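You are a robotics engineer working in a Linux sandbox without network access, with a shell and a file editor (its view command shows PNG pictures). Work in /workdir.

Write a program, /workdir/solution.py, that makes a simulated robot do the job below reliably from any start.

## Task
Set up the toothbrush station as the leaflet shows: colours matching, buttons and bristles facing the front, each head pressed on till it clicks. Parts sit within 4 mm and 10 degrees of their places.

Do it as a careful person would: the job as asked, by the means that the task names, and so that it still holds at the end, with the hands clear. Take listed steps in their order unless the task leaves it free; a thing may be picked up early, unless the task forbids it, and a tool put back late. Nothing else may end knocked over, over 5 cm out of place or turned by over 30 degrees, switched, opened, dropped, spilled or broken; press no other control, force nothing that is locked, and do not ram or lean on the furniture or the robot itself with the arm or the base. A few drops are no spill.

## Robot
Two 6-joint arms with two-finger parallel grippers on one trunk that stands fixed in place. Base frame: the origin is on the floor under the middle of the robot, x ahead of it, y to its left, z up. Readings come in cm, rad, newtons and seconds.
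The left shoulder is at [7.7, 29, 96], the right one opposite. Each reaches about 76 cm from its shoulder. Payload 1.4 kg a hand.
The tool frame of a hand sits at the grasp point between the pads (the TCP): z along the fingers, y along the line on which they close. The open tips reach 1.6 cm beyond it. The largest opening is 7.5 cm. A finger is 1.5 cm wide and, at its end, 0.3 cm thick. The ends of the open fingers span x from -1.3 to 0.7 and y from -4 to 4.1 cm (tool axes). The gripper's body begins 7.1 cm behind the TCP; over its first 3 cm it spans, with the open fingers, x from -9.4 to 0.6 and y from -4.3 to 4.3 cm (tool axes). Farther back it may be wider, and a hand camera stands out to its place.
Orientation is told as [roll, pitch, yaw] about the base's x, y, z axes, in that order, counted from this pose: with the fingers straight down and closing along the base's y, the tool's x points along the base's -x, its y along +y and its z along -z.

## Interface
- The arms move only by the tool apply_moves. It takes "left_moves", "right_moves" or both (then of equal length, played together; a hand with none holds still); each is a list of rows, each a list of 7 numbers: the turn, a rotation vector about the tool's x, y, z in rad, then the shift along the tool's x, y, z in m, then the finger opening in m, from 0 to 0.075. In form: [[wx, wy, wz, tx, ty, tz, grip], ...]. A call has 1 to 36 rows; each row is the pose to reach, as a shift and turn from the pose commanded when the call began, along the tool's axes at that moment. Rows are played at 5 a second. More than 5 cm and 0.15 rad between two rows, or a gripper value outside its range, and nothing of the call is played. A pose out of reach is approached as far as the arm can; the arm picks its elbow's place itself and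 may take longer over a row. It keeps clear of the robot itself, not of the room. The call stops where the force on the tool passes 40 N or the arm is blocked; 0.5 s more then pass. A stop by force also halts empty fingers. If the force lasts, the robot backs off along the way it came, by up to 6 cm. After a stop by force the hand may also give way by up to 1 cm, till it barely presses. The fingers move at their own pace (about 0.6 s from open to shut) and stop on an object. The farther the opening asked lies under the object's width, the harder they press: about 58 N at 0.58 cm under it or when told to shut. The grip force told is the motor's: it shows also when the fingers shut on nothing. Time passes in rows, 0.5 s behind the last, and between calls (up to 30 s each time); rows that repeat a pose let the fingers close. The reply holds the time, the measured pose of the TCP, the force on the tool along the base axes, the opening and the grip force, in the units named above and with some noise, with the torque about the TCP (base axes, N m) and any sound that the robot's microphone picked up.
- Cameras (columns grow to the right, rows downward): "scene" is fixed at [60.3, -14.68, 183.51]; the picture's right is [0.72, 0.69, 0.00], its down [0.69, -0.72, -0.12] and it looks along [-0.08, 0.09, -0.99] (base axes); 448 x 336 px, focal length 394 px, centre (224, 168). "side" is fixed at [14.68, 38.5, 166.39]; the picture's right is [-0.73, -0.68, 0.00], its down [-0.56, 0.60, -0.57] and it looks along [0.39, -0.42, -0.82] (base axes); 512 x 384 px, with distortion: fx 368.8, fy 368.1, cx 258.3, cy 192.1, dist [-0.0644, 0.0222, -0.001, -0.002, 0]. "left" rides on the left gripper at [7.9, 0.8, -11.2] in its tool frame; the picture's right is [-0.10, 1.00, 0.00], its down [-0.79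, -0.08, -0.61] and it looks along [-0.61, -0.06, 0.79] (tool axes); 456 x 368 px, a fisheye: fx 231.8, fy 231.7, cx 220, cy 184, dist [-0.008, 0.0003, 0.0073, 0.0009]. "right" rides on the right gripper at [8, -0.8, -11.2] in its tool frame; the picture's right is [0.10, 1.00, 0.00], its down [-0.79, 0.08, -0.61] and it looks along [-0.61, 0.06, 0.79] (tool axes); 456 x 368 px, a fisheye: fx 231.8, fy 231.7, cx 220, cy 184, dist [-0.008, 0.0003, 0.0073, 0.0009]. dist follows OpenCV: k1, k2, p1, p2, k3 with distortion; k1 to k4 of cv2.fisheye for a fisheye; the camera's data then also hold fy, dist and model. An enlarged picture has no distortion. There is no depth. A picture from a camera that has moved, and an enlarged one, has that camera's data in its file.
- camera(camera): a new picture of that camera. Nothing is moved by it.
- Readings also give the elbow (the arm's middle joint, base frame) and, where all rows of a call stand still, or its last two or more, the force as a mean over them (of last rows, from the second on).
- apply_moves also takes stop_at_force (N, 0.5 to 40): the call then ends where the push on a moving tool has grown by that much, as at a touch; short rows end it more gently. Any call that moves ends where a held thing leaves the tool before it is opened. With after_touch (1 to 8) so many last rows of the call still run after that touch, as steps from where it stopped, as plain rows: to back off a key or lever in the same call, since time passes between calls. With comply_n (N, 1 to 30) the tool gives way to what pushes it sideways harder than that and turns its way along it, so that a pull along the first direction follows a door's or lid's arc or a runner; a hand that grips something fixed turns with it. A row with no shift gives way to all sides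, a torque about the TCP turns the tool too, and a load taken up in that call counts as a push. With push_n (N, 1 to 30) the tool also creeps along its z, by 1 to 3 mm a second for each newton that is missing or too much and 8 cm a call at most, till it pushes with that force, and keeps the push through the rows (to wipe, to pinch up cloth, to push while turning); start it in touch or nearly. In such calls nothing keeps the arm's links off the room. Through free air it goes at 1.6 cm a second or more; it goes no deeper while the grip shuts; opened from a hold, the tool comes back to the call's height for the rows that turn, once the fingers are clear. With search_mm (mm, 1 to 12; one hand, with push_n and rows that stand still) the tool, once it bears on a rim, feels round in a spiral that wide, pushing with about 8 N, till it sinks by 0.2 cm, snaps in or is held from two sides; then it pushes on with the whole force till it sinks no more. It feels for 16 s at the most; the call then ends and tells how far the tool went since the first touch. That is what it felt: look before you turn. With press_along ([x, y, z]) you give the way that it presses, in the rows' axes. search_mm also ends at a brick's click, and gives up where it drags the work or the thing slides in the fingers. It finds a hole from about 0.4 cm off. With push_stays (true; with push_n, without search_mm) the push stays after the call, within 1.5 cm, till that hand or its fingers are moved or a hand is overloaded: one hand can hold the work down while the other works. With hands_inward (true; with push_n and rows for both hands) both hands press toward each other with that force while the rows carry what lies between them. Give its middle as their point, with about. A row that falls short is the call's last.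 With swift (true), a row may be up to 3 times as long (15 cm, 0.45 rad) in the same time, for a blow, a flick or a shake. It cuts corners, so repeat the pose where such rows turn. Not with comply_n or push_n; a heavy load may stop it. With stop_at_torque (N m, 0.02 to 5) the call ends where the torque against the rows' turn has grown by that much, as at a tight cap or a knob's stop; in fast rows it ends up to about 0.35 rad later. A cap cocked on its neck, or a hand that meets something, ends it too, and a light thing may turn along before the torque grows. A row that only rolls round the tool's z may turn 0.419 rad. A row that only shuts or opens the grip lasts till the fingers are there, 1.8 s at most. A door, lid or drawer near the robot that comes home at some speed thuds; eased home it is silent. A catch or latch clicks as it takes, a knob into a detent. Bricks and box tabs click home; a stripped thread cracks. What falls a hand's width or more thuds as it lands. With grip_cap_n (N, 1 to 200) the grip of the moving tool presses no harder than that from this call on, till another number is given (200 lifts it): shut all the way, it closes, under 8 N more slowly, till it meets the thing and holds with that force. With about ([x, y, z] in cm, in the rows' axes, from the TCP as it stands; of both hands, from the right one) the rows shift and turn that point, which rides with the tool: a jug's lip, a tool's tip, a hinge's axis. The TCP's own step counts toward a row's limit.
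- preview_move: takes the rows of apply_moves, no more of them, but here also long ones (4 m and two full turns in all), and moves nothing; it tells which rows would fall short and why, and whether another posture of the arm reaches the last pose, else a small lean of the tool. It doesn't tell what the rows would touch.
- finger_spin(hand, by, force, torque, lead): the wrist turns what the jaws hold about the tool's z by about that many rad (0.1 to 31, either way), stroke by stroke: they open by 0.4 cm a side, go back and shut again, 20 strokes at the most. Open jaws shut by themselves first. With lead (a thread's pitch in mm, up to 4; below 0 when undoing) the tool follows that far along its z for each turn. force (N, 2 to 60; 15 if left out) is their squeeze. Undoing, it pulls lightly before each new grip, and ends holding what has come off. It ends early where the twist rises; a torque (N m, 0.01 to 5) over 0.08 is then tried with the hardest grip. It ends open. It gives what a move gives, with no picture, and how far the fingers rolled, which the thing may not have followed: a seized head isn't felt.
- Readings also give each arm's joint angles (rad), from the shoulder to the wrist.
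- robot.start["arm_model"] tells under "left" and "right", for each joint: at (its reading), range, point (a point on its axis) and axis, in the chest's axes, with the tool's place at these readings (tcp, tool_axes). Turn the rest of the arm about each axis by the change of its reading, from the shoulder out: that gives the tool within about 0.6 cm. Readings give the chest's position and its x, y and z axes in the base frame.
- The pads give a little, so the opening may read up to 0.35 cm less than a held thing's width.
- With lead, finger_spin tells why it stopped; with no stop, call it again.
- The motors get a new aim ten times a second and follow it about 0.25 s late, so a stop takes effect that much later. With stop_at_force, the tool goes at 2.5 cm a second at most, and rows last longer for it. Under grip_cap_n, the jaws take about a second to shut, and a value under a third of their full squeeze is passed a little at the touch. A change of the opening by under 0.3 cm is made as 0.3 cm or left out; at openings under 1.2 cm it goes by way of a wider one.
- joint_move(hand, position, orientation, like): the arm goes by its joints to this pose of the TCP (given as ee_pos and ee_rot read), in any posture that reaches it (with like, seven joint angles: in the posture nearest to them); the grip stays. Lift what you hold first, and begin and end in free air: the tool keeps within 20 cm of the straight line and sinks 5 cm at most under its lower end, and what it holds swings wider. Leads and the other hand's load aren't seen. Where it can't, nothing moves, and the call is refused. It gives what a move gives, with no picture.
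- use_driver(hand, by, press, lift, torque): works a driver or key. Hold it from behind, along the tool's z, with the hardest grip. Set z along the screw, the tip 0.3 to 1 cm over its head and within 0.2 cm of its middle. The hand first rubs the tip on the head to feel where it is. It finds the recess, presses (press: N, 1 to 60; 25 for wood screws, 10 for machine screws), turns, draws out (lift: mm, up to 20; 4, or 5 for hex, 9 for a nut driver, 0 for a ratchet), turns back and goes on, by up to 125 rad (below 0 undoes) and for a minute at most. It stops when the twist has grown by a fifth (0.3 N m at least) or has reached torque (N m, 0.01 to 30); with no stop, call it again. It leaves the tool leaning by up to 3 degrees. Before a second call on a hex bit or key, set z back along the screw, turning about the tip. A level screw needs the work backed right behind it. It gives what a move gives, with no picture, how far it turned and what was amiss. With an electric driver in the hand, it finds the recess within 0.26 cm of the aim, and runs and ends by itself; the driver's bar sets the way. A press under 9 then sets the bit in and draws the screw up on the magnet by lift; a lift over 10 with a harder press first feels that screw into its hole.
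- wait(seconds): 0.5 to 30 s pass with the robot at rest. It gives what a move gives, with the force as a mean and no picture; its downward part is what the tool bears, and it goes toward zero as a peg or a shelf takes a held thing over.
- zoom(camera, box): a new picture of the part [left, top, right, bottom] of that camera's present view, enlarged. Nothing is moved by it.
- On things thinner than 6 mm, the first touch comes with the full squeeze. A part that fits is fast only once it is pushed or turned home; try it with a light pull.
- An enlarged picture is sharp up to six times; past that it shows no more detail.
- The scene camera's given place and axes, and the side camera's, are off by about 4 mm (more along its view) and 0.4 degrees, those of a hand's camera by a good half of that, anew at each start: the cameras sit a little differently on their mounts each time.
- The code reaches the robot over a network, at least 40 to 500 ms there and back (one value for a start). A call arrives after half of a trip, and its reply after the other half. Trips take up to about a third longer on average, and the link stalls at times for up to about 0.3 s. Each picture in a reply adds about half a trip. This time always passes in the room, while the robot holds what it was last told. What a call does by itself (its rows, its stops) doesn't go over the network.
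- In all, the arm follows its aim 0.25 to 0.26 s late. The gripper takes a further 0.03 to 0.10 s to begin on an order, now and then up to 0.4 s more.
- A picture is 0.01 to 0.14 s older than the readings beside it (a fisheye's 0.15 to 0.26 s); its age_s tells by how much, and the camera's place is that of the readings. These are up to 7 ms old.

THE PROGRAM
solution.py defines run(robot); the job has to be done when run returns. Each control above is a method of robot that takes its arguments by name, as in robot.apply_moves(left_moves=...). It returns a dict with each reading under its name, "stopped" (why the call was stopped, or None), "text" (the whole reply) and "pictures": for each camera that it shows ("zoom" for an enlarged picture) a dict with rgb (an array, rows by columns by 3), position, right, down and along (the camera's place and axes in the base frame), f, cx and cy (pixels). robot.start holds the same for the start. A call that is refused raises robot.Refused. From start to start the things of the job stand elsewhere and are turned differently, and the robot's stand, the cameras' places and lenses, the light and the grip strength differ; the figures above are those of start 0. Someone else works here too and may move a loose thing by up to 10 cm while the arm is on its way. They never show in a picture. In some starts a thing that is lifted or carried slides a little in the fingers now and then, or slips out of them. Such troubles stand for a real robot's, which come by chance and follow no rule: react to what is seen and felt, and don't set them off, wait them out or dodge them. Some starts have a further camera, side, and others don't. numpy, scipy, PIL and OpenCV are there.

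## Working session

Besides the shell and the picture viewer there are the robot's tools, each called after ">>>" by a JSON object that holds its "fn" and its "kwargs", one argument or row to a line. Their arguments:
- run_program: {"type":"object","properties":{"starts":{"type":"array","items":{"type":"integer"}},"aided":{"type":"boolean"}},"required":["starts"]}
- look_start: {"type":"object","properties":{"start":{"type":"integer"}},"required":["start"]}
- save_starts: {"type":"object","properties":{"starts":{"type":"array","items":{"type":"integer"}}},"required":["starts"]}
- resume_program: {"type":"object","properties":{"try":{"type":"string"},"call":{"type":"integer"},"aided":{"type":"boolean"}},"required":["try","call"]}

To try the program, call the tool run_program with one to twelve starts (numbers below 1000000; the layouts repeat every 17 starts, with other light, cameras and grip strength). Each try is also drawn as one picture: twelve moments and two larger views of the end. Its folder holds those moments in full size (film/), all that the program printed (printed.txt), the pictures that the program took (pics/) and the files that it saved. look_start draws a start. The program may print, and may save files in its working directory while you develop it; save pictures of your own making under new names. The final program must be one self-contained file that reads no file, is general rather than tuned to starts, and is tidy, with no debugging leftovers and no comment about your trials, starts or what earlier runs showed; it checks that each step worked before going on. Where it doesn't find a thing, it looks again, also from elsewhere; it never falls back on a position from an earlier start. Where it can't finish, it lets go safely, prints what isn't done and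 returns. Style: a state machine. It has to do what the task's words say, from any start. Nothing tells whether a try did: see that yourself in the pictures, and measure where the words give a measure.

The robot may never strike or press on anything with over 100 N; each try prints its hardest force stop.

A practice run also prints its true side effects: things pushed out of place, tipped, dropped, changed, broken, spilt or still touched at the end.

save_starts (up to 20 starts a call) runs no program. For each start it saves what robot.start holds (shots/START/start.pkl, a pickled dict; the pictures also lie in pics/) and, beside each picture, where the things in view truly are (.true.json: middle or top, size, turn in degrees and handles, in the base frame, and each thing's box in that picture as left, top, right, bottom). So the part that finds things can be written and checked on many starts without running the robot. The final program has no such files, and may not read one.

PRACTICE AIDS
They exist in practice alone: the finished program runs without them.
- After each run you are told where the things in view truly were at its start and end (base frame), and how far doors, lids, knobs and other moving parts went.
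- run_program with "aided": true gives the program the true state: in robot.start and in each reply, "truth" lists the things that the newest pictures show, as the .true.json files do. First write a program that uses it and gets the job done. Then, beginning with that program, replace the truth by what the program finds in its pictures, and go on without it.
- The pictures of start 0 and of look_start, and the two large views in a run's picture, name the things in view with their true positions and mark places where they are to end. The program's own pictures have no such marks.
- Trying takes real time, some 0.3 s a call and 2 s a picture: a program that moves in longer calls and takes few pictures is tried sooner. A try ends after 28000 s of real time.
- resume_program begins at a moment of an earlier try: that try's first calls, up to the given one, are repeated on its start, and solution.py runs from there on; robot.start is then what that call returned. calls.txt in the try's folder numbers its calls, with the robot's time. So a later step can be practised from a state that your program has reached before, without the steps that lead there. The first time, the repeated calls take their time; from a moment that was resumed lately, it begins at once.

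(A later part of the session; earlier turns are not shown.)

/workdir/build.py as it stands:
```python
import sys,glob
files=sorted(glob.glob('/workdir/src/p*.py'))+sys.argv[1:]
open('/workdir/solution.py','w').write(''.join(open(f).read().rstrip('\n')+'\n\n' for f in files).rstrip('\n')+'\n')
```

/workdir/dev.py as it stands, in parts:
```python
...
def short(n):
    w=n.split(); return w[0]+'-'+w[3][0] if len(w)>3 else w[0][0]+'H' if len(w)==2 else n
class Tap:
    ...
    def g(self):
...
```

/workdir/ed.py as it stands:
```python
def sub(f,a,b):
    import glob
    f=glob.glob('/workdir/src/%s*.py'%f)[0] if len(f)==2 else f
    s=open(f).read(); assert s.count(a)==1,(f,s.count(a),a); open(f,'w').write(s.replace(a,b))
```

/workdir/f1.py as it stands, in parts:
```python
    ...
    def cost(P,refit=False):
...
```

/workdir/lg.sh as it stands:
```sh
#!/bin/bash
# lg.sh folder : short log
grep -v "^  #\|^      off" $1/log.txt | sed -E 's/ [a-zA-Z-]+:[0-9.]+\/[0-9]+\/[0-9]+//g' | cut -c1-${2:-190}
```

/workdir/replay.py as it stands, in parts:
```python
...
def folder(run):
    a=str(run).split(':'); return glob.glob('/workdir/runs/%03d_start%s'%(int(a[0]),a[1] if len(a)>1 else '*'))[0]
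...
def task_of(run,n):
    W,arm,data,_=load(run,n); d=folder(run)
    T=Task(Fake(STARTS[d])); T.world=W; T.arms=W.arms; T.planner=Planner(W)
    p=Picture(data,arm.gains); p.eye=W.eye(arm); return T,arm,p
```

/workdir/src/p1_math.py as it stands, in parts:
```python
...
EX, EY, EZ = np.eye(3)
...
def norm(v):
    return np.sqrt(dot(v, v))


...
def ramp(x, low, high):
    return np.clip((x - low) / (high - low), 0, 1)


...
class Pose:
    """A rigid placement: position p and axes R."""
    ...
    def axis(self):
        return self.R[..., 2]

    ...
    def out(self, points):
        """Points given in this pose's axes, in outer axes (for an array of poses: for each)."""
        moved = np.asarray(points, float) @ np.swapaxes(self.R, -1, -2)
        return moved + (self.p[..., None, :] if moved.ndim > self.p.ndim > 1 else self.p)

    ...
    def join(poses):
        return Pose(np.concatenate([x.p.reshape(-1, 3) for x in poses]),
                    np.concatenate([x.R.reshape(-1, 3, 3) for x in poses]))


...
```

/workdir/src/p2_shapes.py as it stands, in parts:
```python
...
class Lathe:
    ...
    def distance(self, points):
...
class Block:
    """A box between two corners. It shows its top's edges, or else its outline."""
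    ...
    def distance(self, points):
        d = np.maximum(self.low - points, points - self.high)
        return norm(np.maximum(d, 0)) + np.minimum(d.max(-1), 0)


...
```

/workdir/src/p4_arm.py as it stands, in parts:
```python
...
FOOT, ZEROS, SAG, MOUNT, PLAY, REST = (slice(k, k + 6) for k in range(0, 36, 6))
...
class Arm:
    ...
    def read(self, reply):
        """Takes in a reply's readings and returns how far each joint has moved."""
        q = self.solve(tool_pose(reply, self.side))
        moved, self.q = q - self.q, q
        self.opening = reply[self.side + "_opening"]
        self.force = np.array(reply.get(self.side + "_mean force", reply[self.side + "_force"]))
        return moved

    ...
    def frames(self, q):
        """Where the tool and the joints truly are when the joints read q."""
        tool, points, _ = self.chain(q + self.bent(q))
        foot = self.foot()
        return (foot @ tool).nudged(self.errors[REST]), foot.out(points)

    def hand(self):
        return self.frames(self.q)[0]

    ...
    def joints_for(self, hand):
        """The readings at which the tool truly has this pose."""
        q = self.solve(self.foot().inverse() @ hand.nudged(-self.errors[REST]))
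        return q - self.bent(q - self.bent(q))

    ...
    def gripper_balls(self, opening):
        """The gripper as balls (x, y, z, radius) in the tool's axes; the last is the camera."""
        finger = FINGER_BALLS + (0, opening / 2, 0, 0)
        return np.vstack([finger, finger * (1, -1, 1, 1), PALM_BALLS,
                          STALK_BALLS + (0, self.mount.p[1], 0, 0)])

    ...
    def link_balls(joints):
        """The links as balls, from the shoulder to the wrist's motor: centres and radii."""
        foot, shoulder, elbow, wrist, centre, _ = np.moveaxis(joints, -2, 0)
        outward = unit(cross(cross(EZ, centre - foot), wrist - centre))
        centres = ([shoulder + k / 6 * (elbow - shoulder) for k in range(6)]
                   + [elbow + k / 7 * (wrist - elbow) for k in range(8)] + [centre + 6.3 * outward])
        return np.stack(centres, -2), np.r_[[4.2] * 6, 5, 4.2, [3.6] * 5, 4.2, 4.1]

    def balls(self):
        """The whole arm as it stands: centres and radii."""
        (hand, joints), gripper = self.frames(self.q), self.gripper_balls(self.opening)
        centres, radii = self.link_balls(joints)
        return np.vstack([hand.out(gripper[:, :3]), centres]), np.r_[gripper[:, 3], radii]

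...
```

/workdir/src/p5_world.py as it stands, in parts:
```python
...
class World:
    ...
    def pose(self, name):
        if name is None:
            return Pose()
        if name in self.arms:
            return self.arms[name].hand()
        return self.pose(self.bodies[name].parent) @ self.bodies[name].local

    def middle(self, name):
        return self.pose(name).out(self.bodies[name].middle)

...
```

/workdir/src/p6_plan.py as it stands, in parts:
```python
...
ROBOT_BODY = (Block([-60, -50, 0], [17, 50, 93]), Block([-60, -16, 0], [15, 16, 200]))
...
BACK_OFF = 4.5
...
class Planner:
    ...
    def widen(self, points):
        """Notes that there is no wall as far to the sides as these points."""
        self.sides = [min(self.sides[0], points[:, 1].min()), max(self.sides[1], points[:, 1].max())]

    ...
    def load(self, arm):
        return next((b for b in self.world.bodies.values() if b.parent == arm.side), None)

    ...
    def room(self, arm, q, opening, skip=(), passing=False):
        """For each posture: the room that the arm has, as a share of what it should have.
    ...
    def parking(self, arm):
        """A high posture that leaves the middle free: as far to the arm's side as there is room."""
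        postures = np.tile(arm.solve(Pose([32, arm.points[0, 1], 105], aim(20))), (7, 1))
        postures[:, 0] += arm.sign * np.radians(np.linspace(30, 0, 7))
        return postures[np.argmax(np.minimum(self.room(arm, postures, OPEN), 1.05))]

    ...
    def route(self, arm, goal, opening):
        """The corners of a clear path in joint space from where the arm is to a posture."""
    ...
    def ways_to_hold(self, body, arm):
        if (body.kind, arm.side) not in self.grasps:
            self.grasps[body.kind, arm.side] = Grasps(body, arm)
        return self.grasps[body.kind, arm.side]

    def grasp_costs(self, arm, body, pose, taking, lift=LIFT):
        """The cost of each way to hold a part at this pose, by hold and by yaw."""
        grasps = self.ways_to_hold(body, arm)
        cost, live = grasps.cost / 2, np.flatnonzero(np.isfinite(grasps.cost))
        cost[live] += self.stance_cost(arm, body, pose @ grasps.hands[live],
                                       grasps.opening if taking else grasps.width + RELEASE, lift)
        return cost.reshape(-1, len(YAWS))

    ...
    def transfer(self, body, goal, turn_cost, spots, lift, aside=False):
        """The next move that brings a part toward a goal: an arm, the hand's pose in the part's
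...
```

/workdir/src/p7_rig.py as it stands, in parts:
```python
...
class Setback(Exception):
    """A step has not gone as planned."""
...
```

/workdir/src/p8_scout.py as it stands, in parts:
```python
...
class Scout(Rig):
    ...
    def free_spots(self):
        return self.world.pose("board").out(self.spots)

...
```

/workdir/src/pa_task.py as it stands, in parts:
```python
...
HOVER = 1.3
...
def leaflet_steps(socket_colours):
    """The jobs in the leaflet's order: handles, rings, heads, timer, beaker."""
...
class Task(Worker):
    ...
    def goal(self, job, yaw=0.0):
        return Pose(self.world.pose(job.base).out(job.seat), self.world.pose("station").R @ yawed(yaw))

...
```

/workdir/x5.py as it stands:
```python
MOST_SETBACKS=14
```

```bash
cd /workdir && cat > pl1.py <<'EOF'
from seq import *
def state(run,n):
    T,arm,p=task_of(run,n); W=T.world; T.planner.widen(W.pose('station').out([(0,-50,0),(0,50,0)]))
    T.steps=leaflet_steps(W.bodies['station'].colour); T.jobs=sum(T.steps,[])
    for j in T.jobs:
        if j.name in W.bodies: j.part=W.bodies[j.name]
    x,y=np.meshgrid(np.arange(-15,12,1.5),np.arange(-49,51,1.5)); on=(abs(x)<10)&(abs(y)<39)
    T.spots=np.dstack([x,y,np.where(on,0,-1.2)]).reshape(-1,3)
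    return T
if __name__=='__main__':
    n=max(int(x) for x in re.findall(r'^v(\d+)',open('runs/022_start2/log.txt').read().split('== PLAN #476')[0],re.M))
    T=state('22:2',n); W=T.world; P=T.planner
    j=T.steps[2][0]; arm,g,st=P.transfer(j.part,T.goal(j),j.turn_cost,T.free_spots(),j.clear+HOVER)
    other=P.other(arm); other.q=P.parking(other)
    q=arm.joints_for(W.pose(j.name)@g@Pose(-BACK_OFF*EZ)); print(arm.side,arm.q,q,P.room(arm,np.array([arm.q,q]),3.6,passing=True),P.room(arm,np.array([arm.q,q]),3.6))
    h,J=arm.frames(q[None]); L,r=arm.link_balls(J); print(L[0,6:10],ROBOT_BODY[1].distance(L[0])-r)
    print(P.route(arm,q,3.6))
    th,tr=other.balls(); b=arm.gripper_balls(3.6); c=np.vstack([L[0],h.out(b[:,:3])[0]]); print((norm(c[:,None]-th)-np.r_[r,b[:,3]][:,None]-tr).min(), other.hand().p)
EOF
python3 pl1.py
```

```text
left [0.43 0.05 2.13 0.23 1.71 0.24] [0.96 1.08 0.87 0.83 1.86 0.69] [1.07 0.6 ] [1.2  1.06]
[[ 19.81   8.65 108.7 ]
 [ 21.85   5.72 108.18]
 [ 23.89   2.79 107.67]
 [ 25.92  -0.14 107.15]] [ 7.64  4.44  1.24 -1.96 -3.78 -1.58 -0.19  2.65  5.29  7.32  9.36 11.39 13.43 14.86 20.18]
None
7.362326531297988 [ 32.   -32.65 104.89]
```

```bash
cd /workdir && cat > e.py <<'EOF'
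from ed import sub
sub('p6','Block([-60, -16, 0], [15, 16, 200])','Block([-60, -10, 0], [7, 10, 200])')
sub('p6','''        for posture in [posture for which, posture in self.obstructed if which is arm]:
            room = np.minimum(room, norm((q - posture) * (10, 10, 10, 4, 2, 2)))
        return room
''','''        for posture in self.obstructed[arm.side]:
            room = np.minimum(room, norm((q - posture) * (10, 10, 10, 4, 2, 2)))
        return room
''')
sub('p6','''        self.obstructed = []
''','''        self.obstructed = {side: [] for side in world.arms}
''')
sub('p6','''                cost[live] += np.where(room > 0.25, ramp(room, 1.1, 0) ** 2, np.inf)
        return cost
''','''                cost[live] += np.where(room > 0.25, ramp(room, 1.1, 0) ** 2, np.inf)
        for posture in self.obstructed[arm.side]:
            cost += ramp(norm(postures - posture).min(0), 0.7, 0.1)
        return cost
''')
sub('p7','''                self.planner.obstructed.append((arm, arm.q))
''','')
sub('p7','''        """Follows a route. Where the arm meets something unknown, it backs off and keeps away."""''','''        """Follows a route. Where the empty hand meets something unknown, it backs off."""''')
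sub('p7','''            raise Setback(reply["stopped"] or "a move was out of the %s arm's reach" % arm.side)
''','''            raise self.obstruction(arm, arm.q, reply["stopped"] or "a move was out of the %s arm's reach" % arm.side)

    def obstruction(self, arm, q, reason):
        """A setback at a posture, which is shunned from now on unless a held part may be to blame."""
        if not self.planner.load(arm):
            self.planner.obstructed[arm.side].append(q)
        return Setback(reason)
''')
sub('p7','''            raise Setback("the %s arm did not get where it was sent" % arm.side)''','''            raise self.obstruction(arm, arm.q, "the %s arm did not get where it was sent" % arm.side)''')
sub('p7','''            raise Setback("there is no clear path for the %s arm" % arm.side)''','''            self.planner.obstructed[arm.side].append(q)
            raise Setback("there is no clear path for the %s arm" % arm.side)''')
EOF
python3 e.py; python3 pl1.py; for s in 0 10 13 14 5; do echo == $s; ./lg.sh runs/022_start$s 170 | grep  "SETBACK\|plan " | cut -c1-120; done
```

```text
left [0.43 0.05 2.13 0.23 1.71 0.24] [1.03 1.01 1.07 0.65 2.08 0.88] [1.07 0.87] [1.2 1.2]
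[[ 17.84   8.51 110.32]
 [ 19.62   5.54 109.34]
 [ 21.4    2.56 108.35]
 [ 23.18  -0.41 107.37]] [13.56 10.42  7.61  5.45  4.42  4.92  5.84  8.42 10.8  12.58 14.36 16.15 17.93 19.22 25.54]
[[1.05 0.93 1.07 0.74 2.09 0.9 ]
 [1.03 1.01 1.07 0.65 2.08 0.88]]
5.656160462720141 [ 32.   -32.65 104.89]
== 0
   plan yH left h9.9 p90 y10 None
   plan pH left h5.7 p135 y0 (array([ 37.87, -19.74,  75.26]), array([-0.01, -1.  ,  0.  ]))
!!!! SETBACK there is no clear path for the left arm
   plan pH right h4.6 p135 y20 (array([ 32.69, -36.79,  75.32]), array([ 0.83, -0.56,  0.  ]))
!!!! SETBACK there is no clear path for the left arm
   plan pH left h5.2 p105 y0 (array([38.23, -6.26, 75.25]), array([-0.07, -1.  ,  0.  ]))
   plan pH right h8.2 p55 y-10 None
   plan tH left h5.4 p90 y0 (array([34.7 , 41.38, 75.23]), array([ 0.3 , -0.95,  0.  ]))
!!!! SETBACK there is no clear path for the right arm
   plan tH left h5.4 p90 y0 (array([57.39, 18.19, 76.42]), array([-0.08,  1.  ,  0.  ]))
   plan tH left h6.7 p80 y10 None
   plan ring-t left h1.5 p45 y40 None
!!!! SETBACK there is no clear path for the left arm
   plan ring-t left h1.5 p45 y40 None
!!!! SETBACK there is no clear path for the left arm
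   plan ring-t left h1.5 p45 y40 None
!!!! SETBACK there is no clear path for the left arm
   plan ring-t left h1.5 p45 y40 None
   plan ring-y right h1.6 p35 y-120 None
   plan ring-p right h1.6 p40 y-240 None
   plan head-t left h3.0 p55 y-60 None
   plan head-p right h2.5 p55 y-20 None
   plan head-y right h2.5 p35 y-10 None
   plan timer right h6.1 p45 y-200 None
   plan beaker right h5.8 p35 y10 None
== 10
   plan yH left h5.7 p75 y20 None
   plan yH right h7.7 p55 y60 None
!!!! SETBACK there is no clear path for the left arm
   plan yH right h7.7 p55 y60 None
!!!! SETBACK there is no clear path for the left arm
   plan yH right h7.7 p55 y60 None
!!!! SETBACK there is no clear path for the left arm
   plan yH right h7.7 p55 y60 None
!!!! SETBACK there is no clear path for the left arm
   plan yH right h7.7 p55 y60 None
!!!! SETBACK there is no clear path for the left arm
   plan yH right h7.7 p55 y60 None
!!!! SETBACK there is no clear path for the left arm
   plan yH right h7.7 p55 y60 None
!!!! SETBACK there is no clear path for the left arm
   plan yH right h7.7 p55 y60 None
   plan pH left h4.4 p85 y0 (array([32.54, 31.52, 75.31]), array([-0.04, -1.  ,  0.  ]))
   plan pH left h9.4 p55 y-10 None
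   plan tH left h5.5 p85 y0 (array([52.76, 42.09, 76.52]), array([-0.14, -0.99,  0.  ]))
   plan tH left h8.1 p60 y0 None
   plan ring-t left h1.6 p30 y30 None
!!!! SETBACK there is no clear path for the left arm
   plan ring-t left h1.6 p30 y30 None
   plan ring-y right h1.6 p30 y-200 None
   plan ring-p right h1.6 p40 y-40 None
   plan head-t right h3.4 p55 y80 None
   plan head-p right h2.0 p35 y20 None
!!!! SETBACK there is no clear path for the right arm
   plan head-y right h2.6 p10 y10 (array([ 50.62, -40.98,  74.11]), array([0., 0., 1.]))
   plan head-y right h2.5 p30 y10 None
   plan timer right h6.1 p45 y-20 None
   plan beaker right h5.8 p20 y30 None
== 13
   plan yH left h5.2 p100 y0 (array([26.82, 22.89, 74.9 ]), array([ 0.2 , -0.98,  0.  ]))
   plan yH left h7.1 p60 y-20 None
   plan pH left h5.4 p90 y0 (array([25.89, 25.68, 75.01]), array([ 0.31, -0.95,  0.  ]))
   plan pH left h7.1 p60 y-10 None
!!!! SETBACK the pink handle is not where it was
   plan pH left h7.2 p55 y0 None
   plan tH left h5.5 p85 y0 (array([46.44, 45.9 , 76.17]), array([ 0.14, -0.99,  0.  ]))
   plan tH left h8.2 p55 y10 None
   plan ring-t left h1.6 p20 y-210 None
   plan ring-y left h1.6 p25 y0 None
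   plan ring-p left h1.6 p30 y-120 None
   plan head-p left h2.9 p35 y-10 None
!!!! SETBACK there is no clear path for the left arm
   plan head-p left h2.9 p35 y-10 None
!!!! SETBACK there is no clear path for the left arm
   plan head-p left h2.9 p35 y-10 None
!!!! SETBACK there is no clear path for the left arm
   plan head-p left h2.9 p35 y-10 None
!!!! SETBACK there is no clear path for the left arm
   plan head-p left h2.9 p35 y-10 None
!!!! SETBACK there is no clear path for the left arm
   plan head-p left h2.9 p35 y-10 None
!!!! SETBACK there is no clear path for the left arm
   plan head-p left h2.9 p35 y-10 None
!!!! SETBACK there is no clear path for the left arm
   plan head-p left h2.9 p35 y-10 None
!!!! SETBACK there is no clear path for the left arm
   plan head-p left h2.9 p35 y-10 None
!!!! SETBACK there is no clear path for the left arm
   plan head-p left h2.9 p35 y-10 None
!!!! SETBACK there is no clear path for the left arm
== 14
   plan yH left h5.4 p90 y0 (array([31.22, 50.46, 75.07]), array([ 0.92, -0.38,  0.  ]))
   plan yH left h5.8 p70 y-10 None
   plan yH left h7.7 p55 y-60 None
   plan pH left h5.6 p80 y0 (array([31.79, 46.49, 75.29]), array([ 0.13, -0.99,  0.  ]))
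   plan pH left h9.3 p60 y10 None
   plan pH left h7.7 p55 y-60 None
   plan tH left h5.4 p90 y0 (array([51. , 41.9, 76.5]), array([ 0.15, -0.99,  0.  ]))
   plan tH left h7.1 p60 y0 None
   plan ring-t left h1.6 p30 y-80 None
!!!! SETBACK there is no clear path for the left arm
   plan ring-t left h1.6 p30 y-80 None
   plan ring-y right h1.6 p30 y-120 None
   plan ring-p right h1.6 p40 y-160 None
   plan head-t left h3.4 p55 y-80 None
   plan head-p right h2.0 p35 y20 None
   plan head-y right h2.5 p30 y10 None
   plan timer right h6.1 p45 y-30 None
   plan beaker right h5.8 p30 y-250 None
== 5
   plan tH left h5.9 p65 y10 None
   plan yH left h4.4 p65 y0 None
!!!! SETBACK there is no clear path for the left arm
   plan yH left h4.4 p65 y0 None
   plan yH left h6.7 p50 y-20 None
   plan pH left h5.6 p80 y0 (array([45.01, 45.94, 76.55]), array([ 0.14, -0.99,  0.  ]))
!!!! SETBACK there is no clear path for the left arm
   plan pH left h5.6 p80 y0 (array([48.92, 28.34, 76.55]), array([-0.15,  0.99,  0.  ]))
   plan pH left h9.3 p60 y-10 None
   plan pH left h10.1 p55 y-10 None
   plan ring-t left h1.6 p20 y-190 None
   plan ring-y left h1.6 p20 y-20 None
   plan ring-p left h1.6 p30 y0 None
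   plan head-t left h2.6 p20 y-20 None
!!!! SETBACK there is no clear path for the left arm
   plan head-t left h2.6 p20 y-20 None
!!!! SETBACK there is no clear path for the left arm
   plan head-t left h2.6 p20 y-20 None
!!!! SETBACK there is no clear path for the left arm
   plan head-t left h2.6 p20 y-20 None
!!!! SETBACK there is no clear path for the left arm
   plan head-t left h2.6 p20 y-20 None
!!!! SETBACK there is no clear path for the left arm
   plan head-t left h2.6 p20 y-20 None
!!!! SETBACK there is no clear path for the left arm
   plan head-t left h2.6 p20 y-20 None
!!!! SETBACK there is no clear path for the left arm
   plan head-t left h2.6 p20 y-20 None
!!!! SETBACK there is no clear path for the left arm
   plan head-t left h2.6 p20 y-20 None
!!!! SETBACK there is no clear path for the left arm
   plan head-t left h2.6 p20 y-20 None
!!!! SETBACK there is no clear path for the left arm
```

```bash
cd /workdir && cat > pl2.py <<'EOF'
from pl1 import *
for run in ('22:13','22:5','22:14','22:10','22:2','22:0','21:3','21:11','21:7'):
    log=open(folder(run)+'/log.txt').read().split('== PLAN')[0]
    n=max(int(x) for x in re.findall(r'^v(\d+)',log,re.M))
    T=state(run,n); W=T.world; P=T.planner; arm=W.arms['left']; s='%s z%.2f '%(run,arm.errors[ZEROS][3])
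    for j in T.steps[0]:
        s+=' | '+short(j.name)+' y%.0f->%.0f'%(W.middle(j.name)[1],T.goal(j).p[1])
        for lim in (1.505,1.536,1.58):
            arm.limits[3]=(-lim,lim)
            a=P.grasp_costs(arm,j.part,W.pose(j.name),True); b=P.grasp_costs(arm,j.part,T.goal(j),False,j.clear+HOVER)
            c=a+b; k=c.argmin(); G=P.ways_to_hold(j.part,arm).hands[k]
            s+=' %.1f'%c.min()+('(h%.0f p%.0f)'%(G.p[2],np.degrees(np.arctan2(norm(G.axis[:2]),-G.axis[2]))) if np.isfinite(c.min()) else '')
    print(s)
EOF
python3 pl2.py
```

```text
22:13 z-0.04  | tH y37->20 2.2(h6 p70) 2.1(h6 p70) 2.0(h6 p70) | pH y30->14 1.7(h5 p70) 1.6(h5 p70) 1.5(h5 p70) | yH y43->9 1.7(h5 p70) 1.6(h5 p70) 1.5(h5 p70)
22:5 z0.10  | tH y37->20 1.9(h5 p65) 1.8(h5 p65) 1.7(h5 p65) | pH y30->14 1.4(h5 p65) 1.3(h5 p65) 1.1(h5 p65) | yH y43->9 1.3(h5 p65) 1.2(h5 p65) 1.1(h5 p65)
22:14 z-0.02  | tH y31->14 3.1(h10 p85) 2.1(h5 p75) 1.9(h5 p75) | pH y25->9 inf 2.1(h5 p75) 1.8(h5 p75) | yH y37->4 2.3(h10 p85) 1.8(h5 p75) 1.5(h6 p75)
22:10 z0.01  | tH y31->14 1.9(h6 p75) 1.8(h6 p75) 1.7(h6 p75) | pH y25->9 1.8(h5 p75) 1.7(h5 p75) 1.6(h5 p75) | yH y38->4 1.5(h6 p75) 1.4(h6 p75) 1.3(h6 p75)
22:2 z-0.06  | tH y36->19 3.0(h7 p80) 2.8(h7 p80) 2.5(h7 p80) | pH y30->14 3.1(h7 p80) 2.9(h7 p80) 2.2(h7 p80) | yH y42->9 2.4(h10 p85) 2.2(h10 p85) 2.1(h10 p85)
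22:0 z0.02  | tH y27->10 inf inf inf | pH y20->4 inf inf inf | yH y33->-1 2.1(h10 p90) 2.1(h10 p90) 2.0(h10 p90)
21:3 z0.02  | tH y41->24 2.5(h5 p65) 2.4(h5 p65) 2.1(h6 p65) | pH y35->19 2.0(h6 p70) 1.7(h5 p65) 1.6(h5 p65) | yH y48->14 1.5(h5 p70) 1.5(h5 p70) 1.4(h5 p70)
21:11 z0.05  | tH y41->24 inf inf inf | pH y35->19 inf inf inf | yH y48->14 inf inf inf
21:7 z0.03  | tH y27->10 1.6(h6 p75) 1.5(h6 p75) 1.4(h4 p70) | pH y21->5 1.6(h5 p75) 1.5(h5 p75) 1.4(h5 p75) | yH y33->-0 1.4(h6 p75) 1.3(h6 p75) 1.2(h6 p75)
```

```bash
cd /workdir && cat > e.py <<'EOF'
from ed import sub
sub('p4','''        self.limits[3] *= 0.98
''','')
sub('p4','''(np.minimum(self.errors[ZEROS], 0), np.maximum(self.errors[ZEROS], 0))''','''(np.minimum(self.errors[ZEROS], 0), np.maximum(self.errors[ZEROS] + FOLD, 0))''')
sub('p4','''OPEN = 7.5
''','''FOLD = np.array([0, 0, 0, 0.02, 0, 0])  # the camera meets the forearm just before the wrist's end
OPEN = 7.5
''')
EOF
python3 e.py
./lg.sh runs/022_start13 200 | grep -B12 -A12 "not where it was"; ./lg.sh runs/022_start10 200 | awk '/plan yH left/,/plan pH/' | head -50
```

```text
v051 #180 l f408 hand 0.16 0.06 *pH:0.97/2/229 pH d[-0.   0.  -0.1] T[-1  0  0] yaw -88/0 tilt 90/90
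v052 #187 l f433 hand 0.09 0.11 *pH:0.91/1/193 pH d[ 0.7  0.6 -0.1] T[0 0 0] yaw -93/0 tilt 90/90
   held [-0.7  0.   5.5] planned [-0.8  0.   5.4] [-0.01 -0.1  -0.04]
== STAGE #187 pH cpu92 real345
v053 #190 l f282 hand 0.03 0.08 *pH:0.94/1/125 pH d[-0.   0.1 -0.4] T[-1  0  0] yaw -25/-72 tilt 90/90
== SEARCH #201 pH cpu93 real355
v054 #204 l f544 hand 0.11 0.23 *pH:0.91/2/196 pH d[-1.1 -1.   1.7] T[-1  0  1] yaw 19/-73 tilt 90/90
    pH True [28.14 18.05 75.18] [ 0.31 -0.95 -0.  ] [ 0.17  0.06 -0.98]
== PLAN #204  cpu95 real362
   plan pH left h7.1 p60 y-10 None
== FETCH #204 pH cpu97 real364
v055 #207 l f403 hand 0.02 0.22 *pH:0.01/1/196 pH d[ 0. -0. -0.] T[ 33 -82   1] yaw 19/-72 tilt 90/90
!!!! SETBACK the pink handle is not where it was
== RECOVER #207 pH cpu97 real369
== SEARCH #210 pH cpu97 real371
v056 #213 l f579 hand 0.02 0.17 *pH:0.02/0/189 pH d[-0.  0. -0.] T[ 33 -82   1] yaw 19/-72 tilt 90/90
v057 #217 r f214 hand 0.05 0.22 *station:1.00/2/74 
v058 #218 r f638 hand 0.04 0.07 *station:1.00/1/51 
v059 #221 r f215 hand 0.06 0.07 *station:0.99/2/74 
v060 #222 r f636 hand 0.02 0.03 *station:1.00/0/53 
v061 #226 l f213 hand 0.09 0.14 *station:0.97/1/66 
v062 #227 l f406 hand 0.05 0.02 *station:0.97/3/69 
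v063 #230 l f213 hand 0.09 0.15 *station:0.87/1/45 
v064 #231 l f427 hand 0.03 0.02 *station:1.00/2/16 
    pH False [23.38 28.84 75.54] [-0.33  0.94  0.  ] [-0.67 -0.23  0.71]
   plan yH left h5.7 p75 y20 None
== FETCH #92 yH cpu71 real238
v038 #96 l f435 hand 0.03 0.14 *yH:0.98/1/219 yH d[ 0.1 -0.   0. ] T[-1  0  1] yaw -86/0 tilt 90/90
v039 #100 l f375 hand 0.15 0.12 *yH:0.94/2/168 yH d[-0.   0.1 -0. ] T[-1  0  1] yaw -85/0 tilt 90/90
v040 #107 l f398 hand 0.13 0.10 *yH:1.00/4/106 yH d[ 1.9  0.5 -0.3] T[0 0 1] yaw -81/0 tilt 90/90
   held [-0.84 -0.3   5.66] planned [-0.92 -0.33  5.66] [ 0.08 -0.26 -0.01]
== CARRY #107 yH cpu72 real257
== ALIGN #109 yH cpu75 real268
v041 #111 l f312 hand 0.19 0.43 *station:0.98/2/59 *yH:0.94/1/105 yH d[ 1.5 -0.7 -1.2] T[1 0 0] yaw 20/20 tilt 1/1
v042 #112 r f495 hand 0.28 0.42 *station:1.00/3/143 *yH:0.98/2/42 yH d[-0.7 -0.5  0. ] T[ 0 -1  0] yaw 20/20 tilt 1/1
   misfit [0.36 3.08 0.89] [ 1.34 -3.31 30.79] doubt 0.48  True
== INSERT #112 yH cpu76 real271
   misfit [0.04 0.04 0.09] [-0.1   0.37  0.41] doubt 0.82  True
== RELEASE #131 yH cpu76 real285
v043 #136 l f459 hand 0.09 0.06 *station:0.00/0/0 *yH:0.96/2/210 yH d[0.4 0.  0.3] T[-1 -1  1] yaw 24/23 tilt 0/0
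v044 #137 r f601 hand 0.07 0.05 *station:1.00/1/175 *yH:1.00/1/61 yH d[ 0.5  0.3 -0.3] T[ 0 -1  1] yaw 24/23 tilt 0/0
   misfit [0.08 0.   0.16] [0.71 0.45 0.  ] doubt 0.73  True
== PLAN #137  cpu77 real290
   plan yH right h7.7 p55 y60 None
== FETCH #137 yH cpu82 real298
!!!! SETBACK there is no clear path for the left arm
== RECOVER #138 yH cpu85 real305
== PLAN #141  cpu85 real307
   plan yH right h7.7 p55 y60 None
== FETCH #141 yH cpu90 real316
!!!! SETBACK there is no clear path for the left arm
== RECOVER #141 yH cpu91 real317
== PLAN #143  cpu91 real320
   plan yH right h7.7 p55 y60 None
== FETCH #143 yH cpu96 real326
!!!! SETBACK there is no clear path for the left arm
== RECOVER #143 yH cpu97 real328
== PLAN #145  cpu97 real330
   plan yH right h7.7 p55 y60 None
== FETCH #145 yH cpu102 real336
!!!! SETBACK there is no clear path for the left arm
== RECOVER #145 yH cpu103 real337
== PLAN #147  cpu103 real339
   plan yH right h7.7 p55 y60 None
== FETCH #147 yH cpu107 real346
!!!! SETBACK there is no clear path for the left arm
== RECOVER #147 yH cpu109 real349
== PLAN #149  cpu109 real351
   plan yH right h7.7 p55 y60 None
== FETCH #149 yH cpu113 real357
!!!! SETBACK there is no clear path for the left arm
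== RECOVER #149 yH cpu114 real359
== PLAN #151  cpu114 real361
   plan yH right h7.7 p55 y60 None
== FETCH #151 yH cpu119 real367
```

```bash
cd /workdir && python3 build.py dev.py x5.py && cat > sm.py <<'EOF'
# sm.py run : one-line summaries of all starts of a run
import sys,glob,re
for d in sorted(glob.glob('/workdir/runs/%03d_start*'%int(sys.argv[1])),key=lambda d:int(d.split('start')[1])):
    L=open(d+'/log.txt').read(); n=int(d.split('start')[1]); out=[]
    for l in L.split('\n'):
        if l.startswith('   plan'): w=l.split(); out.append('%s/%s%s'%(w[1],w[2][0],'' if w[6]=='None' else '*'))
        elif 'SETBACK' in l: out.append('!['+('drop' if 'left the tool' in l else l[13:60])+']')
        elif 'Error' in l: out.append(l)
    print(n,'(L%d)'%(n%17),' '.join(out),'| searches',L.count('== SEARCH'),'aligns',L.count('== ALIGN'),'|',L.strip().split('\n')[-1][:40])
EOF
```

```text
(no output)
```

>>> {"fn": "run_program", "kwargs": {
  "starts": [19,22,30,15,16,21,25,28],
  "aided": true
}}

```text
start 19: the program ran to its end; ended at 1424 s after 761 calls; force stops 0; side effects: none; picture: runs/023_start19/film.png
truly, at the start (base frame, cm): toothbrush handle middle [48.0, 36.4, 77.0], turned -90.0 degrees; name ring middle [42.0, -9.5, 76.5], turned -90.0 degrees; toothbrush handle middle [48.0, 30.2, 77.0], turned -90.0 degrees; name ring middle [54.0, -9.5, 76.5], turned -90.0 degrees; toothbrush handle middle [48.0, 42.6, 77.0], turned -90.0 degrees; name ring middle [48.0, -9.5, 76.5], turned -90.0 degrees; sand timer middle [62.6, -9.9, 75.1], turned 91.0 degrees; rinsing beaker middle [46.9, -24.1, 79.6], turned 69.0 degrees; brush head middle [53.8, -16.0, 78.9], turned -80.0 degrees; brush head middle [47.8, -16.0, 78.9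], turned -98.0 degrees; brush head middle [41.8, -16.0, 78.9], turned -86.0 degrees; toothbrush station middle [47.0, 9.0, 76.7], turned -90.0 degrees; toothbrush board middle [48.0, 9.0, 75.4], turned -90.0 degrees; toothbrush leaflet middle [76.2, 17.2, 87.3], turned -70.0 degrees
truly, at the end (base frame, cm): toothbrush handle middle [47.6, 19.5, 84.3], turned -90.0 degrees; name ring middle [47.6, 19.4, 90.1], turned -74.0 degrees; toothbrush handle middle [47.6, 14.3, 84.3], turned -90.0 degrees; name ring middle [47.7, 14.3, 90.1], turned -120.0 degrees; toothbrush handle middle [47.6, 9.1, 84.3], turned -91.0 degrees; name ring middle [47.6, 9.1, 90.1], turned -148.0 degrees; sand timer middle [47.7, 4.5, 80.5], turned -70.0 degrees; rinsing beaker middle [47.6, -1.0, 80.6], turned 135.0 degrees; brush head middle [47.4, 9.1, 94.2], turned -94.0 degrees; brush head middle [47.4, 14.3, 94.2], turned -90.0 degrees; brush head middle [47.4, 19.5, 94.2], turned -94.0 degrees; toothbrush station middle [47.0, 9.0, 76.7], turned -90.0 degrees; toothbrush board middle [48.0, 9.0, 75.4], turned -90.0 degrees
Setback: there is no clear path for the right arm
Setback: the timer is not where it was
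The station is set up.

start 22: the program ran to its end; ended at 1444 s after 779 calls; force stops 0; side effects: none; picture: runs/023_start22/film.png
truly, at the start (base frame, cm): toothbrush handle middle [43.0, 36.4, 77.0], turned -90.0 degrees; name ring middle [37.0, -9.5, 76.5], turned -90.0 degrees; toothbrush handle middle [43.0, 30.2, 77.0], turned -90.0 degrees; name ring middle [49.0, -9.5, 76.5], turned -90.0 degrees; toothbrush handle middle [43.0, 42.6, 77.0], turned -90.0 degrees; name ring middle [43.0, -9.5, 76.5], turned -90.0 degrees; sand timer middle [29.3, -24.0, 78.3], turned 11.0 degrees; rinsing beaker middle [36.8, -23.9, 79.6], turned 150.0 degrees; brush head middle [48.8, -16.0, 78.9], turned -80.0 degrees; brush head middle [42.8, -16.0, 78.9], turned -98.0 degrees; brush head middle [36.8, -16.0, 78.9], turned -86.0 degrees; toothbrush station middle [42.0, 9.0, 76.7], turned -90.0 degrees; toothbrush board middle [43.0, 9.0, 75.4], turned -90.0 degrees; toothbrush leaflet middle [69.9, 21.3, 87.3], turned -80.0 degrees
truly, at the end (base frame, cm): toothbrush handle middle [42.6, 19.5, 84.3], turned -91.0 degrees; name ring middle [42.7, 19.5, 90.1], turned 7.0 degrees; toothbrush handle middle [42.7, 14.3, 84.3], turned -90.0 degrees; name ring middle [42.7, 14.2, 90.1], turned -114.0 degrees; toothbrush handle middle [42.7, 9.1, 84.3], turned -91.0 degrees; name ring middle [42.7, 9.1, 90.1], turned -150.0 degrees; sand timer middle [42.7, 4.5, 80.5], turned 130.0 degrees; rinsing beaker middle [42.6, -0.9, 80.6], turned -128.0 degrees; brush head middle [42.5, 9.1, 94.2], turned -90.0 degrees; brush head middle [42.5, 14.3, 94.2], turned -91.0 degrees; brush head middle [42.4, 19.5, 94.2], turned -90.0 degrees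; toothbrush station middle [42.0, 9.0, 76.7], turned -90.0 degrees; toothbrush board middle [43.0, 9.0, 75.4], turned -90.0 degrees
Setback: stopped in row 5 (left hand): the held thing left the tool; the commanded pose is now the measured one
Setback: there is no clear path for the right arm
The station is set up.

start 30: the program ran to its end; ended at 1014 s after 622 calls; force stops 0; side effects: none; picture: runs/023_start30/film.png
truly, at the start (base frame, cm): toothbrush handle middle [43.0, 36.4, 77.0], turned -90.0 degrees; name ring middle [37.0, -9.5, 76.5], turned -90.0 degrees; toothbrush handle middle [43.0, 30.2, 77.0], turned -90.0 degrees; name ring middle [49.0, -9.5, 76.5], turned -90.0 degrees; toothbrush handle middle [43.0, 42.6, 77.0], turned -90.0 degrees; name ring middle [43.0, -9.5, 76.5], turned -90.0 degrees; sand timer middle [45.1, -25.7, 79.5], turned -46.0 degrees; rinsing beaker middle [34.0, -22.2, 79.6], turned -36.0 degrees; brush head middle [48.8, -16.0, 78.9], turned -80.0 degrees; brush head middle [42.8, -16.0, 78.9], turned -98.0 degrees; brush head middle [36.8, -16.0, 78.9], turned -86.0 degrees; toothbrush station middle [42.0, 9.0, 76.7], turned -90.0 degrees; toothbrush board middle [43.0, 9.0, 75.4], turned -90.0 degrees; toothbrush leaflet middle [67.1, 20.6, 87.3], turned -95.0 degrees
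truly, at the end (base frame, cm): toothbrush handle middle [42.7, 19.6, 84.3], turned -91.0 degrees; name ring middle [42.7, 19.6, 90.1], turned -111.0 degrees; toothbrush handle middle [42.7, 14.3, 84.3], turned -90.0 degrees; name ring middle [42.6, 14.3, 90.1], turned -34.0 degrees; toothbrush handle middle [42.6, 9.1, 84.3], turned -90.0 degrees; name ring middle [42.6, 9.2, 90.1], turned -143.0 degrees; sand timer middle [28.6, 1.9, 78.3], turned 97.0 degrees; rinsing beaker middle [37.6, -20.9, 79.6], turned -60.0 degrees; brush head middle [42.4, 9.2, 94.2], turned -93.0 degrees; brush head middle [42.5, 14.3, 94.2], turned -92.0 degrees; brush head middle [45.7, -11.9, 75.9], turned 15.0 degrees; toothbrush station middle [42.0, 9.0, 76.7], turned -90.0 degrees; toothbrush board middle [43.0, 9.0, 75.4], turned -90.0 degrees; toothbrush leaflet middle [67.1, 20.6, 87.3], turned -95.0 degrees
Setback: stopped in row 6 (left hand): the held thing left the tool; the commanded pose is now the measured one
Setback: there is no clear path for the right arm
Not done: head for the teal handle, timer, beaker

start 15: the program ran to its end; ended at 1371 s after 785 calls; force stops 0; side effects: none; picture: runs/023_start15/film.png
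truly, at the start (base frame, cm): toothbrush handle middle [53.0, 26.4, 77.0], turned -90.0 degrees; name ring middle [47.0, -19.5, 76.5], turned -90.0 degrees; toothbrush handle middle [53.0, 20.2, 77.0], turned -90.0 degrees; name ring middle [59.0, -19.5, 76.5], turned -90.0 degrees; toothbrush handle middle [53.0, 32.6, 77.0], turned -90.0 degrees; name ring middle [53.0, -19.5, 76.5], turned -90.0 degrees; sand timer middle [49.2, -30.7, 79.5], turned -98.0 degrees; rinsing beaker middle [40.1, -34.1, 78.4], turned 12.0 degrees; brush head middle [58.8, -26.0, 78.9], turned -80.0 degrees; brush head middle [52.8, -26.0, 78.9], turned -98.0 degrees; brush head middle [46.8, -26.0, 78.9], turned -86.0 degrees; toothbrush station middle [52.0, -1.0, 76.7], turned -90.0 degrees; toothbrush board middle [53.0, -1.0, 75.4], turned -90.0 degrees
truly, at the end (base frame, cm): toothbrush handle middle [52.5, 9.6, 84.3], turned -89.0 degrees; name ring middle [52.5, 9.6, 90.1], turned -48.0 degrees; toothbrush handle middle [52.7, 4.3, 84.3], turned -90.0 degrees; name ring middle [52.7, 4.3, 90.1], turned -64.0 degrees; toothbrush handle middle [52.6, -0.9, 84.3], turned -89.0 degrees; name ring middle [52.6, -0.9, 90.1], turned -75.0 degrees; sand timer middle [52.7, -5.4, 80.5], turned 4.0 degrees; rinsing beaker middle [52.7, -11.0, 80.6], turned 105.0 degrees; brush head middle [52.4, -0.9, 94.2], turned -92.0 degrees; brush head middle [52.5, 4.3, 94.2], turned -87.0 degrees; brush head middle [52.3, 9.6, 94.2], turned -92.0 degrees; toothbrush station middle [52.0, -1.0, 76.7], turned -90.0 degrees; toothbrush board middle [53.0, -1.0, 75.4], turned -90.0 degrees
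truly, parts that move: bathroom door turns from 0 (shut) to 100 (open) degrees: 0 at the start, 0 to 0 on the way, 0 at the end
The station is set up.

start 16: the program ran to its end; ended at 1407 s after 717 calls; force stops 0; side effects: none; picture: runs/023_start16/film.png
truly, at the start (base frame, cm): toothbrush handle middle [48.0, 26.4, 77.0], turned -90.0 degrees; name ring middle [42.0, -19.5, 76.5], turned -90.0 degrees; toothbrush handle middle [48.0, 20.2, 77.0], turned -90.0 degrees; name ring middle [54.0, -19.5, 76.5], turned -90.0 degrees; toothbrush handle middle [48.0, 32.6, 77.0], turned -90.0 degrees; name ring middle [48.0, -19.5, 76.5], turned -90.0 degrees; sand timer middle [56.4, -30.2, 79.5], turned 16.0 degrees; rinsing beaker middle [34.9, -30.0, 78.4], turned 74.0 degrees; brush head middle [53.8, -26.0, 78.9], turned -80.0 degrees; brush head middle [47.8, -26.0, 78.9], turned -98.0 degrees; brush head middle [41.8, -26.0, 78.9], turned -86.0 degrees; toothbrush station middle [47.0, -1.0, 76.7], turned -90.0 degrees; toothbrush board middle [48.0, -1.0, 75.4], turned -90.0 degrees
truly, at the end (base frame, cm): toothbrush handle middle [47.7, 9.5, 84.3], turned -91.0 degrees; name ring middle [47.7, 9.6, 90.1], turned -121.0 degrees; toothbrush handle middle [47.6, 4.2, 84.3], turned -90.0 degrees; name ring middle [47.6, 4.2, 90.1], turned 7.0 degrees; toothbrush handle middle [47.7, -0.9, 84.3], turned -91.0 degrees; name ring middle [47.7, -0.9, 90.1], turned -56.0 degrees; sand timer middle [47.6, -5.4, 80.5], turned 137.0 degrees; rinsing beaker middle [47.7, -11.0, 80.6], turned -135.0 degrees; brush head middle [47.4, 4.2, 94.2], turned -91.0 degrees; brush head middle [47.5, -0.9, 94.2], turned -91.0 degrees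; brush head middle [47.5, 9.5, 94.2], turned -94.0 degrees; toothbrush station middle [47.0, -1.0, 76.7], turned -90.0 degrees; toothbrush board middle [48.0, -1.0, 75.4], turned -90.0 degrees
Setback: there is no clear path for the left arm
Setback: there is no clear path for the right arm
The station is set up.

start 21: the program ran to its end; ended at 1459 s after 835 calls; force stops 0; side effects: none; picture: runs/023_start21/film.png
truly, at the start (base frame, cm): toothbrush handle middle [53.0, 26.4, 77.0], turned -90.0 degrees; name ring middle [47.0, -19.5, 76.5], turned -90.0 degrees; toothbrush handle middle [53.0, 20.2, 77.0], turned -90.0 degrees; name ring middle [59.0, -19.5, 76.5], turned -90.0 degrees; toothbrush handle middle [53.0, 32.6, 77.0], turned -90.0 degrees; name ring middle [53.0, -19.5, 76.5], turned -90.0 degrees; sand timer middle [68.0, -27.9, 75.1], turned 89.0 degrees; rinsing beaker middle [38.8, -26.3, 78.4], turned 46.0 degrees; brush head middle [58.8, -26.0, 78.9], turned -80.0 degrees; brush head middle [52.8, -26.0, 78.9], turned -98.0 degrees; brush head middle [46.8, -26.0, 78.9], turned -86.0 degrees; toothbrush station middle [52.0, -1.0, 76.7], turned -90.0 degrees; toothbrush board middle [53.0, -1.0, 75.4], turned -90.0 degrees
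truly, at the end (base frame, cm): toothbrush handle middle [52.7, 9.5, 84.3], turned -90.0 degrees; name ring middle [52.6, 9.5, 90.1], turned -154.0 degrees; toothbrush handle middle [52.6, 4.2, 84.3], turned -91.0 degrees; name ring middle [52.6, 4.2, 90.1], turned -75.0 degrees; toothbrush handle middle [52.5, -0.9, 84.3], turned -90.0 degrees; name ring middle [52.5, -0.8, 90.1], turned -75.0 degrees; sand timer middle [52.6, -5.6, 80.5], turned 68.0 degrees; rinsing beaker middle [52.6, -10.9, 80.6], turned 115.0 degrees; brush head middle [52.3, -0.9, 94.2], turned -89.0 degrees; brush head middle [52.4, 4.2, 94.2], turned -91.0 degrees; brush head middle [52.4, 9.5, 94.2], turned -87.0 degrees; toothbrush station middle [52.0, -1.0, 76.7], turned -90.0 degrees; toothbrush board middle [53.0, -1.0, 75.4], turned -90.0 degrees
Setback: stopped in row 6 (left hand): the held thing left the tool; the commanded pose is now the measured one
Setback: stopped in row 7 (left hand): the held thing left the tool; the commanded pose is now the measured one
The station is set up.

start 25: the program ran to its end; ended at 1195 s after 806 calls; force stops 0; side effects: none; picture: runs/023_start25/film.png
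truly, at the start (base frame, cm): toothbrush handle middle [58.0, 26.4, 77.0], turned -90.0 degrees; name ring middle [52.0, -19.5, 76.5], turned -90.0 degrees; toothbrush handle middle [58.0, 20.2, 77.0], turned -90.0 degrees; name ring middle [64.0, -19.5, 76.5], turned -90.0 degrees; toothbrush handle middle [58.0, 32.6, 77.0], turned -90.0 degrees; name ring middle [58.0, -19.5, 76.5], turned -90.0 degrees; sand timer middle [44.5, -29.0, 78.3], turned 19.0 degrees; rinsing beaker middle [65.6, -34.2, 79.6], turned 5.0 degrees; brush head middle [63.8, -26.0, 78.9], turned -80.0 degrees; brush head middle [57.8, -26.0, 78.9], turned -98.0 degrees; brush head middle [51.8, -26.0, 78.9], turned -86.0 degrees; toothbrush station middle [57.0, -1.0, 76.7], turned -90.0 degrees; toothbrush board middle [58.0, -1.0, 75.4], turned -90.0 degrees
truly, at the end (base frame, cm): toothbrush handle middle [57.6, 9.4, 84.3], turned -90.0 degrees; name ring middle [57.6, 9.4, 90.1], turned -66.0 degrees; toothbrush handle middle [57.6, 4.3, 84.3], turned -90.0 degrees; name ring middle [57.5, 4.3, 90.1], turned -65.0 degrees; toothbrush handle middle [57.6, -1.0, 84.3], turned -89.0 degrees; name ring middle [57.6, -0.9, 90.1], turned -14.0 degrees; sand timer middle [57.6, -5.5, 80.5], turned 108.0 degrees; rinsing beaker middle [57.7, -10.9, 80.6], turned 104.0 degrees; brush head middle [57.4, -1.0, 94.2], turned -87.0 degrees; brush head middle [57.4, 4.3, 94.2], turned -95.0 degrees; brush head middle [57.4, 9.4, 94.2], turned -88.0 degrees; toothbrush station middle [57.0, -1.0, 76.7], turned -90.0 degrees
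The station is set up.

start 28: the program ran to its end; ended at 1103 s after 633 calls; force stops 0; side effects: brush handle yellow on the floor; picture: runs/023_start28/film.png
truly, at the start (base frame, cm): toothbrush handle middle [53.0, 41.4, 77.0], turned -90.0 degrees; name ring middle [47.0, -4.5, 76.5], turned -90.0 degrees; toothbrush handle middle [53.0, 35.2, 77.0], turned -90.0 degrees; name ring middle [59.0, -4.5, 76.5], turned -90.0 degrees; toothbrush handle middle [53.0, 47.6, 77.0], turned -90.0 degrees; name ring middle [53.0, -4.5, 76.5], turned -90.0 degrees; sand timer middle [38.7, -8.3, 75.1], turned -90.0 degrees; rinsing beaker middle [51.4, -16.6, 79.6], turned -103.0 degrees; brush head middle [58.8, -11.0, 78.9], turned -80.0 degrees; brush head middle [52.8, -11.0, 78.9], turned -98.0 degrees; brush head middle [46.8, -11.0, 78.9], turned -86.0 degrees; toothbrush station middle [52.0, 14.0, 76.7], turned -90.0 degrees; toothbrush board middle [53.0, 14.0, 75.4], turned -90.0 degrees
truly, at the end (base frame, cm): toothbrush handle middle [52.7, 24.5, 84.3], turned -89.0 degrees; name ring middle [46.9, -4.5, 76.5], turned -88.0 degrees; toothbrush handle middle [52.7, 19.4, 84.3], turned -91.0 degrees; name ring middle [58.9, -4.5, 76.5], turned -91.0 degrees; toothbrush handle middle [33.9, 10.5, 1.3], turned -150.0 degrees; name ring middle [53.0, -4.5, 76.5], turned -90.0 degrees; sand timer middle [38.7, -8.3, 75.1], turned -90.0 degrees; rinsing beaker middle [51.4, -16.6, 79.6], turned -103.0 degrees; brush head middle [58.8, -11.0, 78.9], turned -80.0 degrees; brush head middle [52.8, -11.0, 78.9], turned -98.0 degrees; brush head middle [46.8, -11.0, 78.9], turned -86.0 degrees; toothbrush station middle [52.0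, 14.0, 76.7], turned -90.0 degrees; toothbrush board middle [53.0, 14.0, 75.4], turned -90.0 degrees
truly, parts that move: bathroom door turns from 0 (shut) to 100 (open) degrees: 0 at the start, 0 to 0 on the way, 0 at the end
Setback: stopped in row 7 (left hand): the held thing left the tool; the commanded pose is now the measured one
Setback: the yellow handle is not where it was
Setback: the right arm did not get where it was sent
Setback: there is no clear path for the left arm
Setback: stopped in row 6 (left hand): the held thing left the tool; the commanded pose is now the measured one
Setback: stopped in row 15 (left hand): the held thing left the tool; the commanded pose is now the measured one
Setback: a move was out of the right arm's reach
Not done: yellow handle, ring for the teal handle, ring for the pink handle, ring for the yellow handle, head for the teal handle, head for the pink handle, head for the yellow handle, timer, beaker
```

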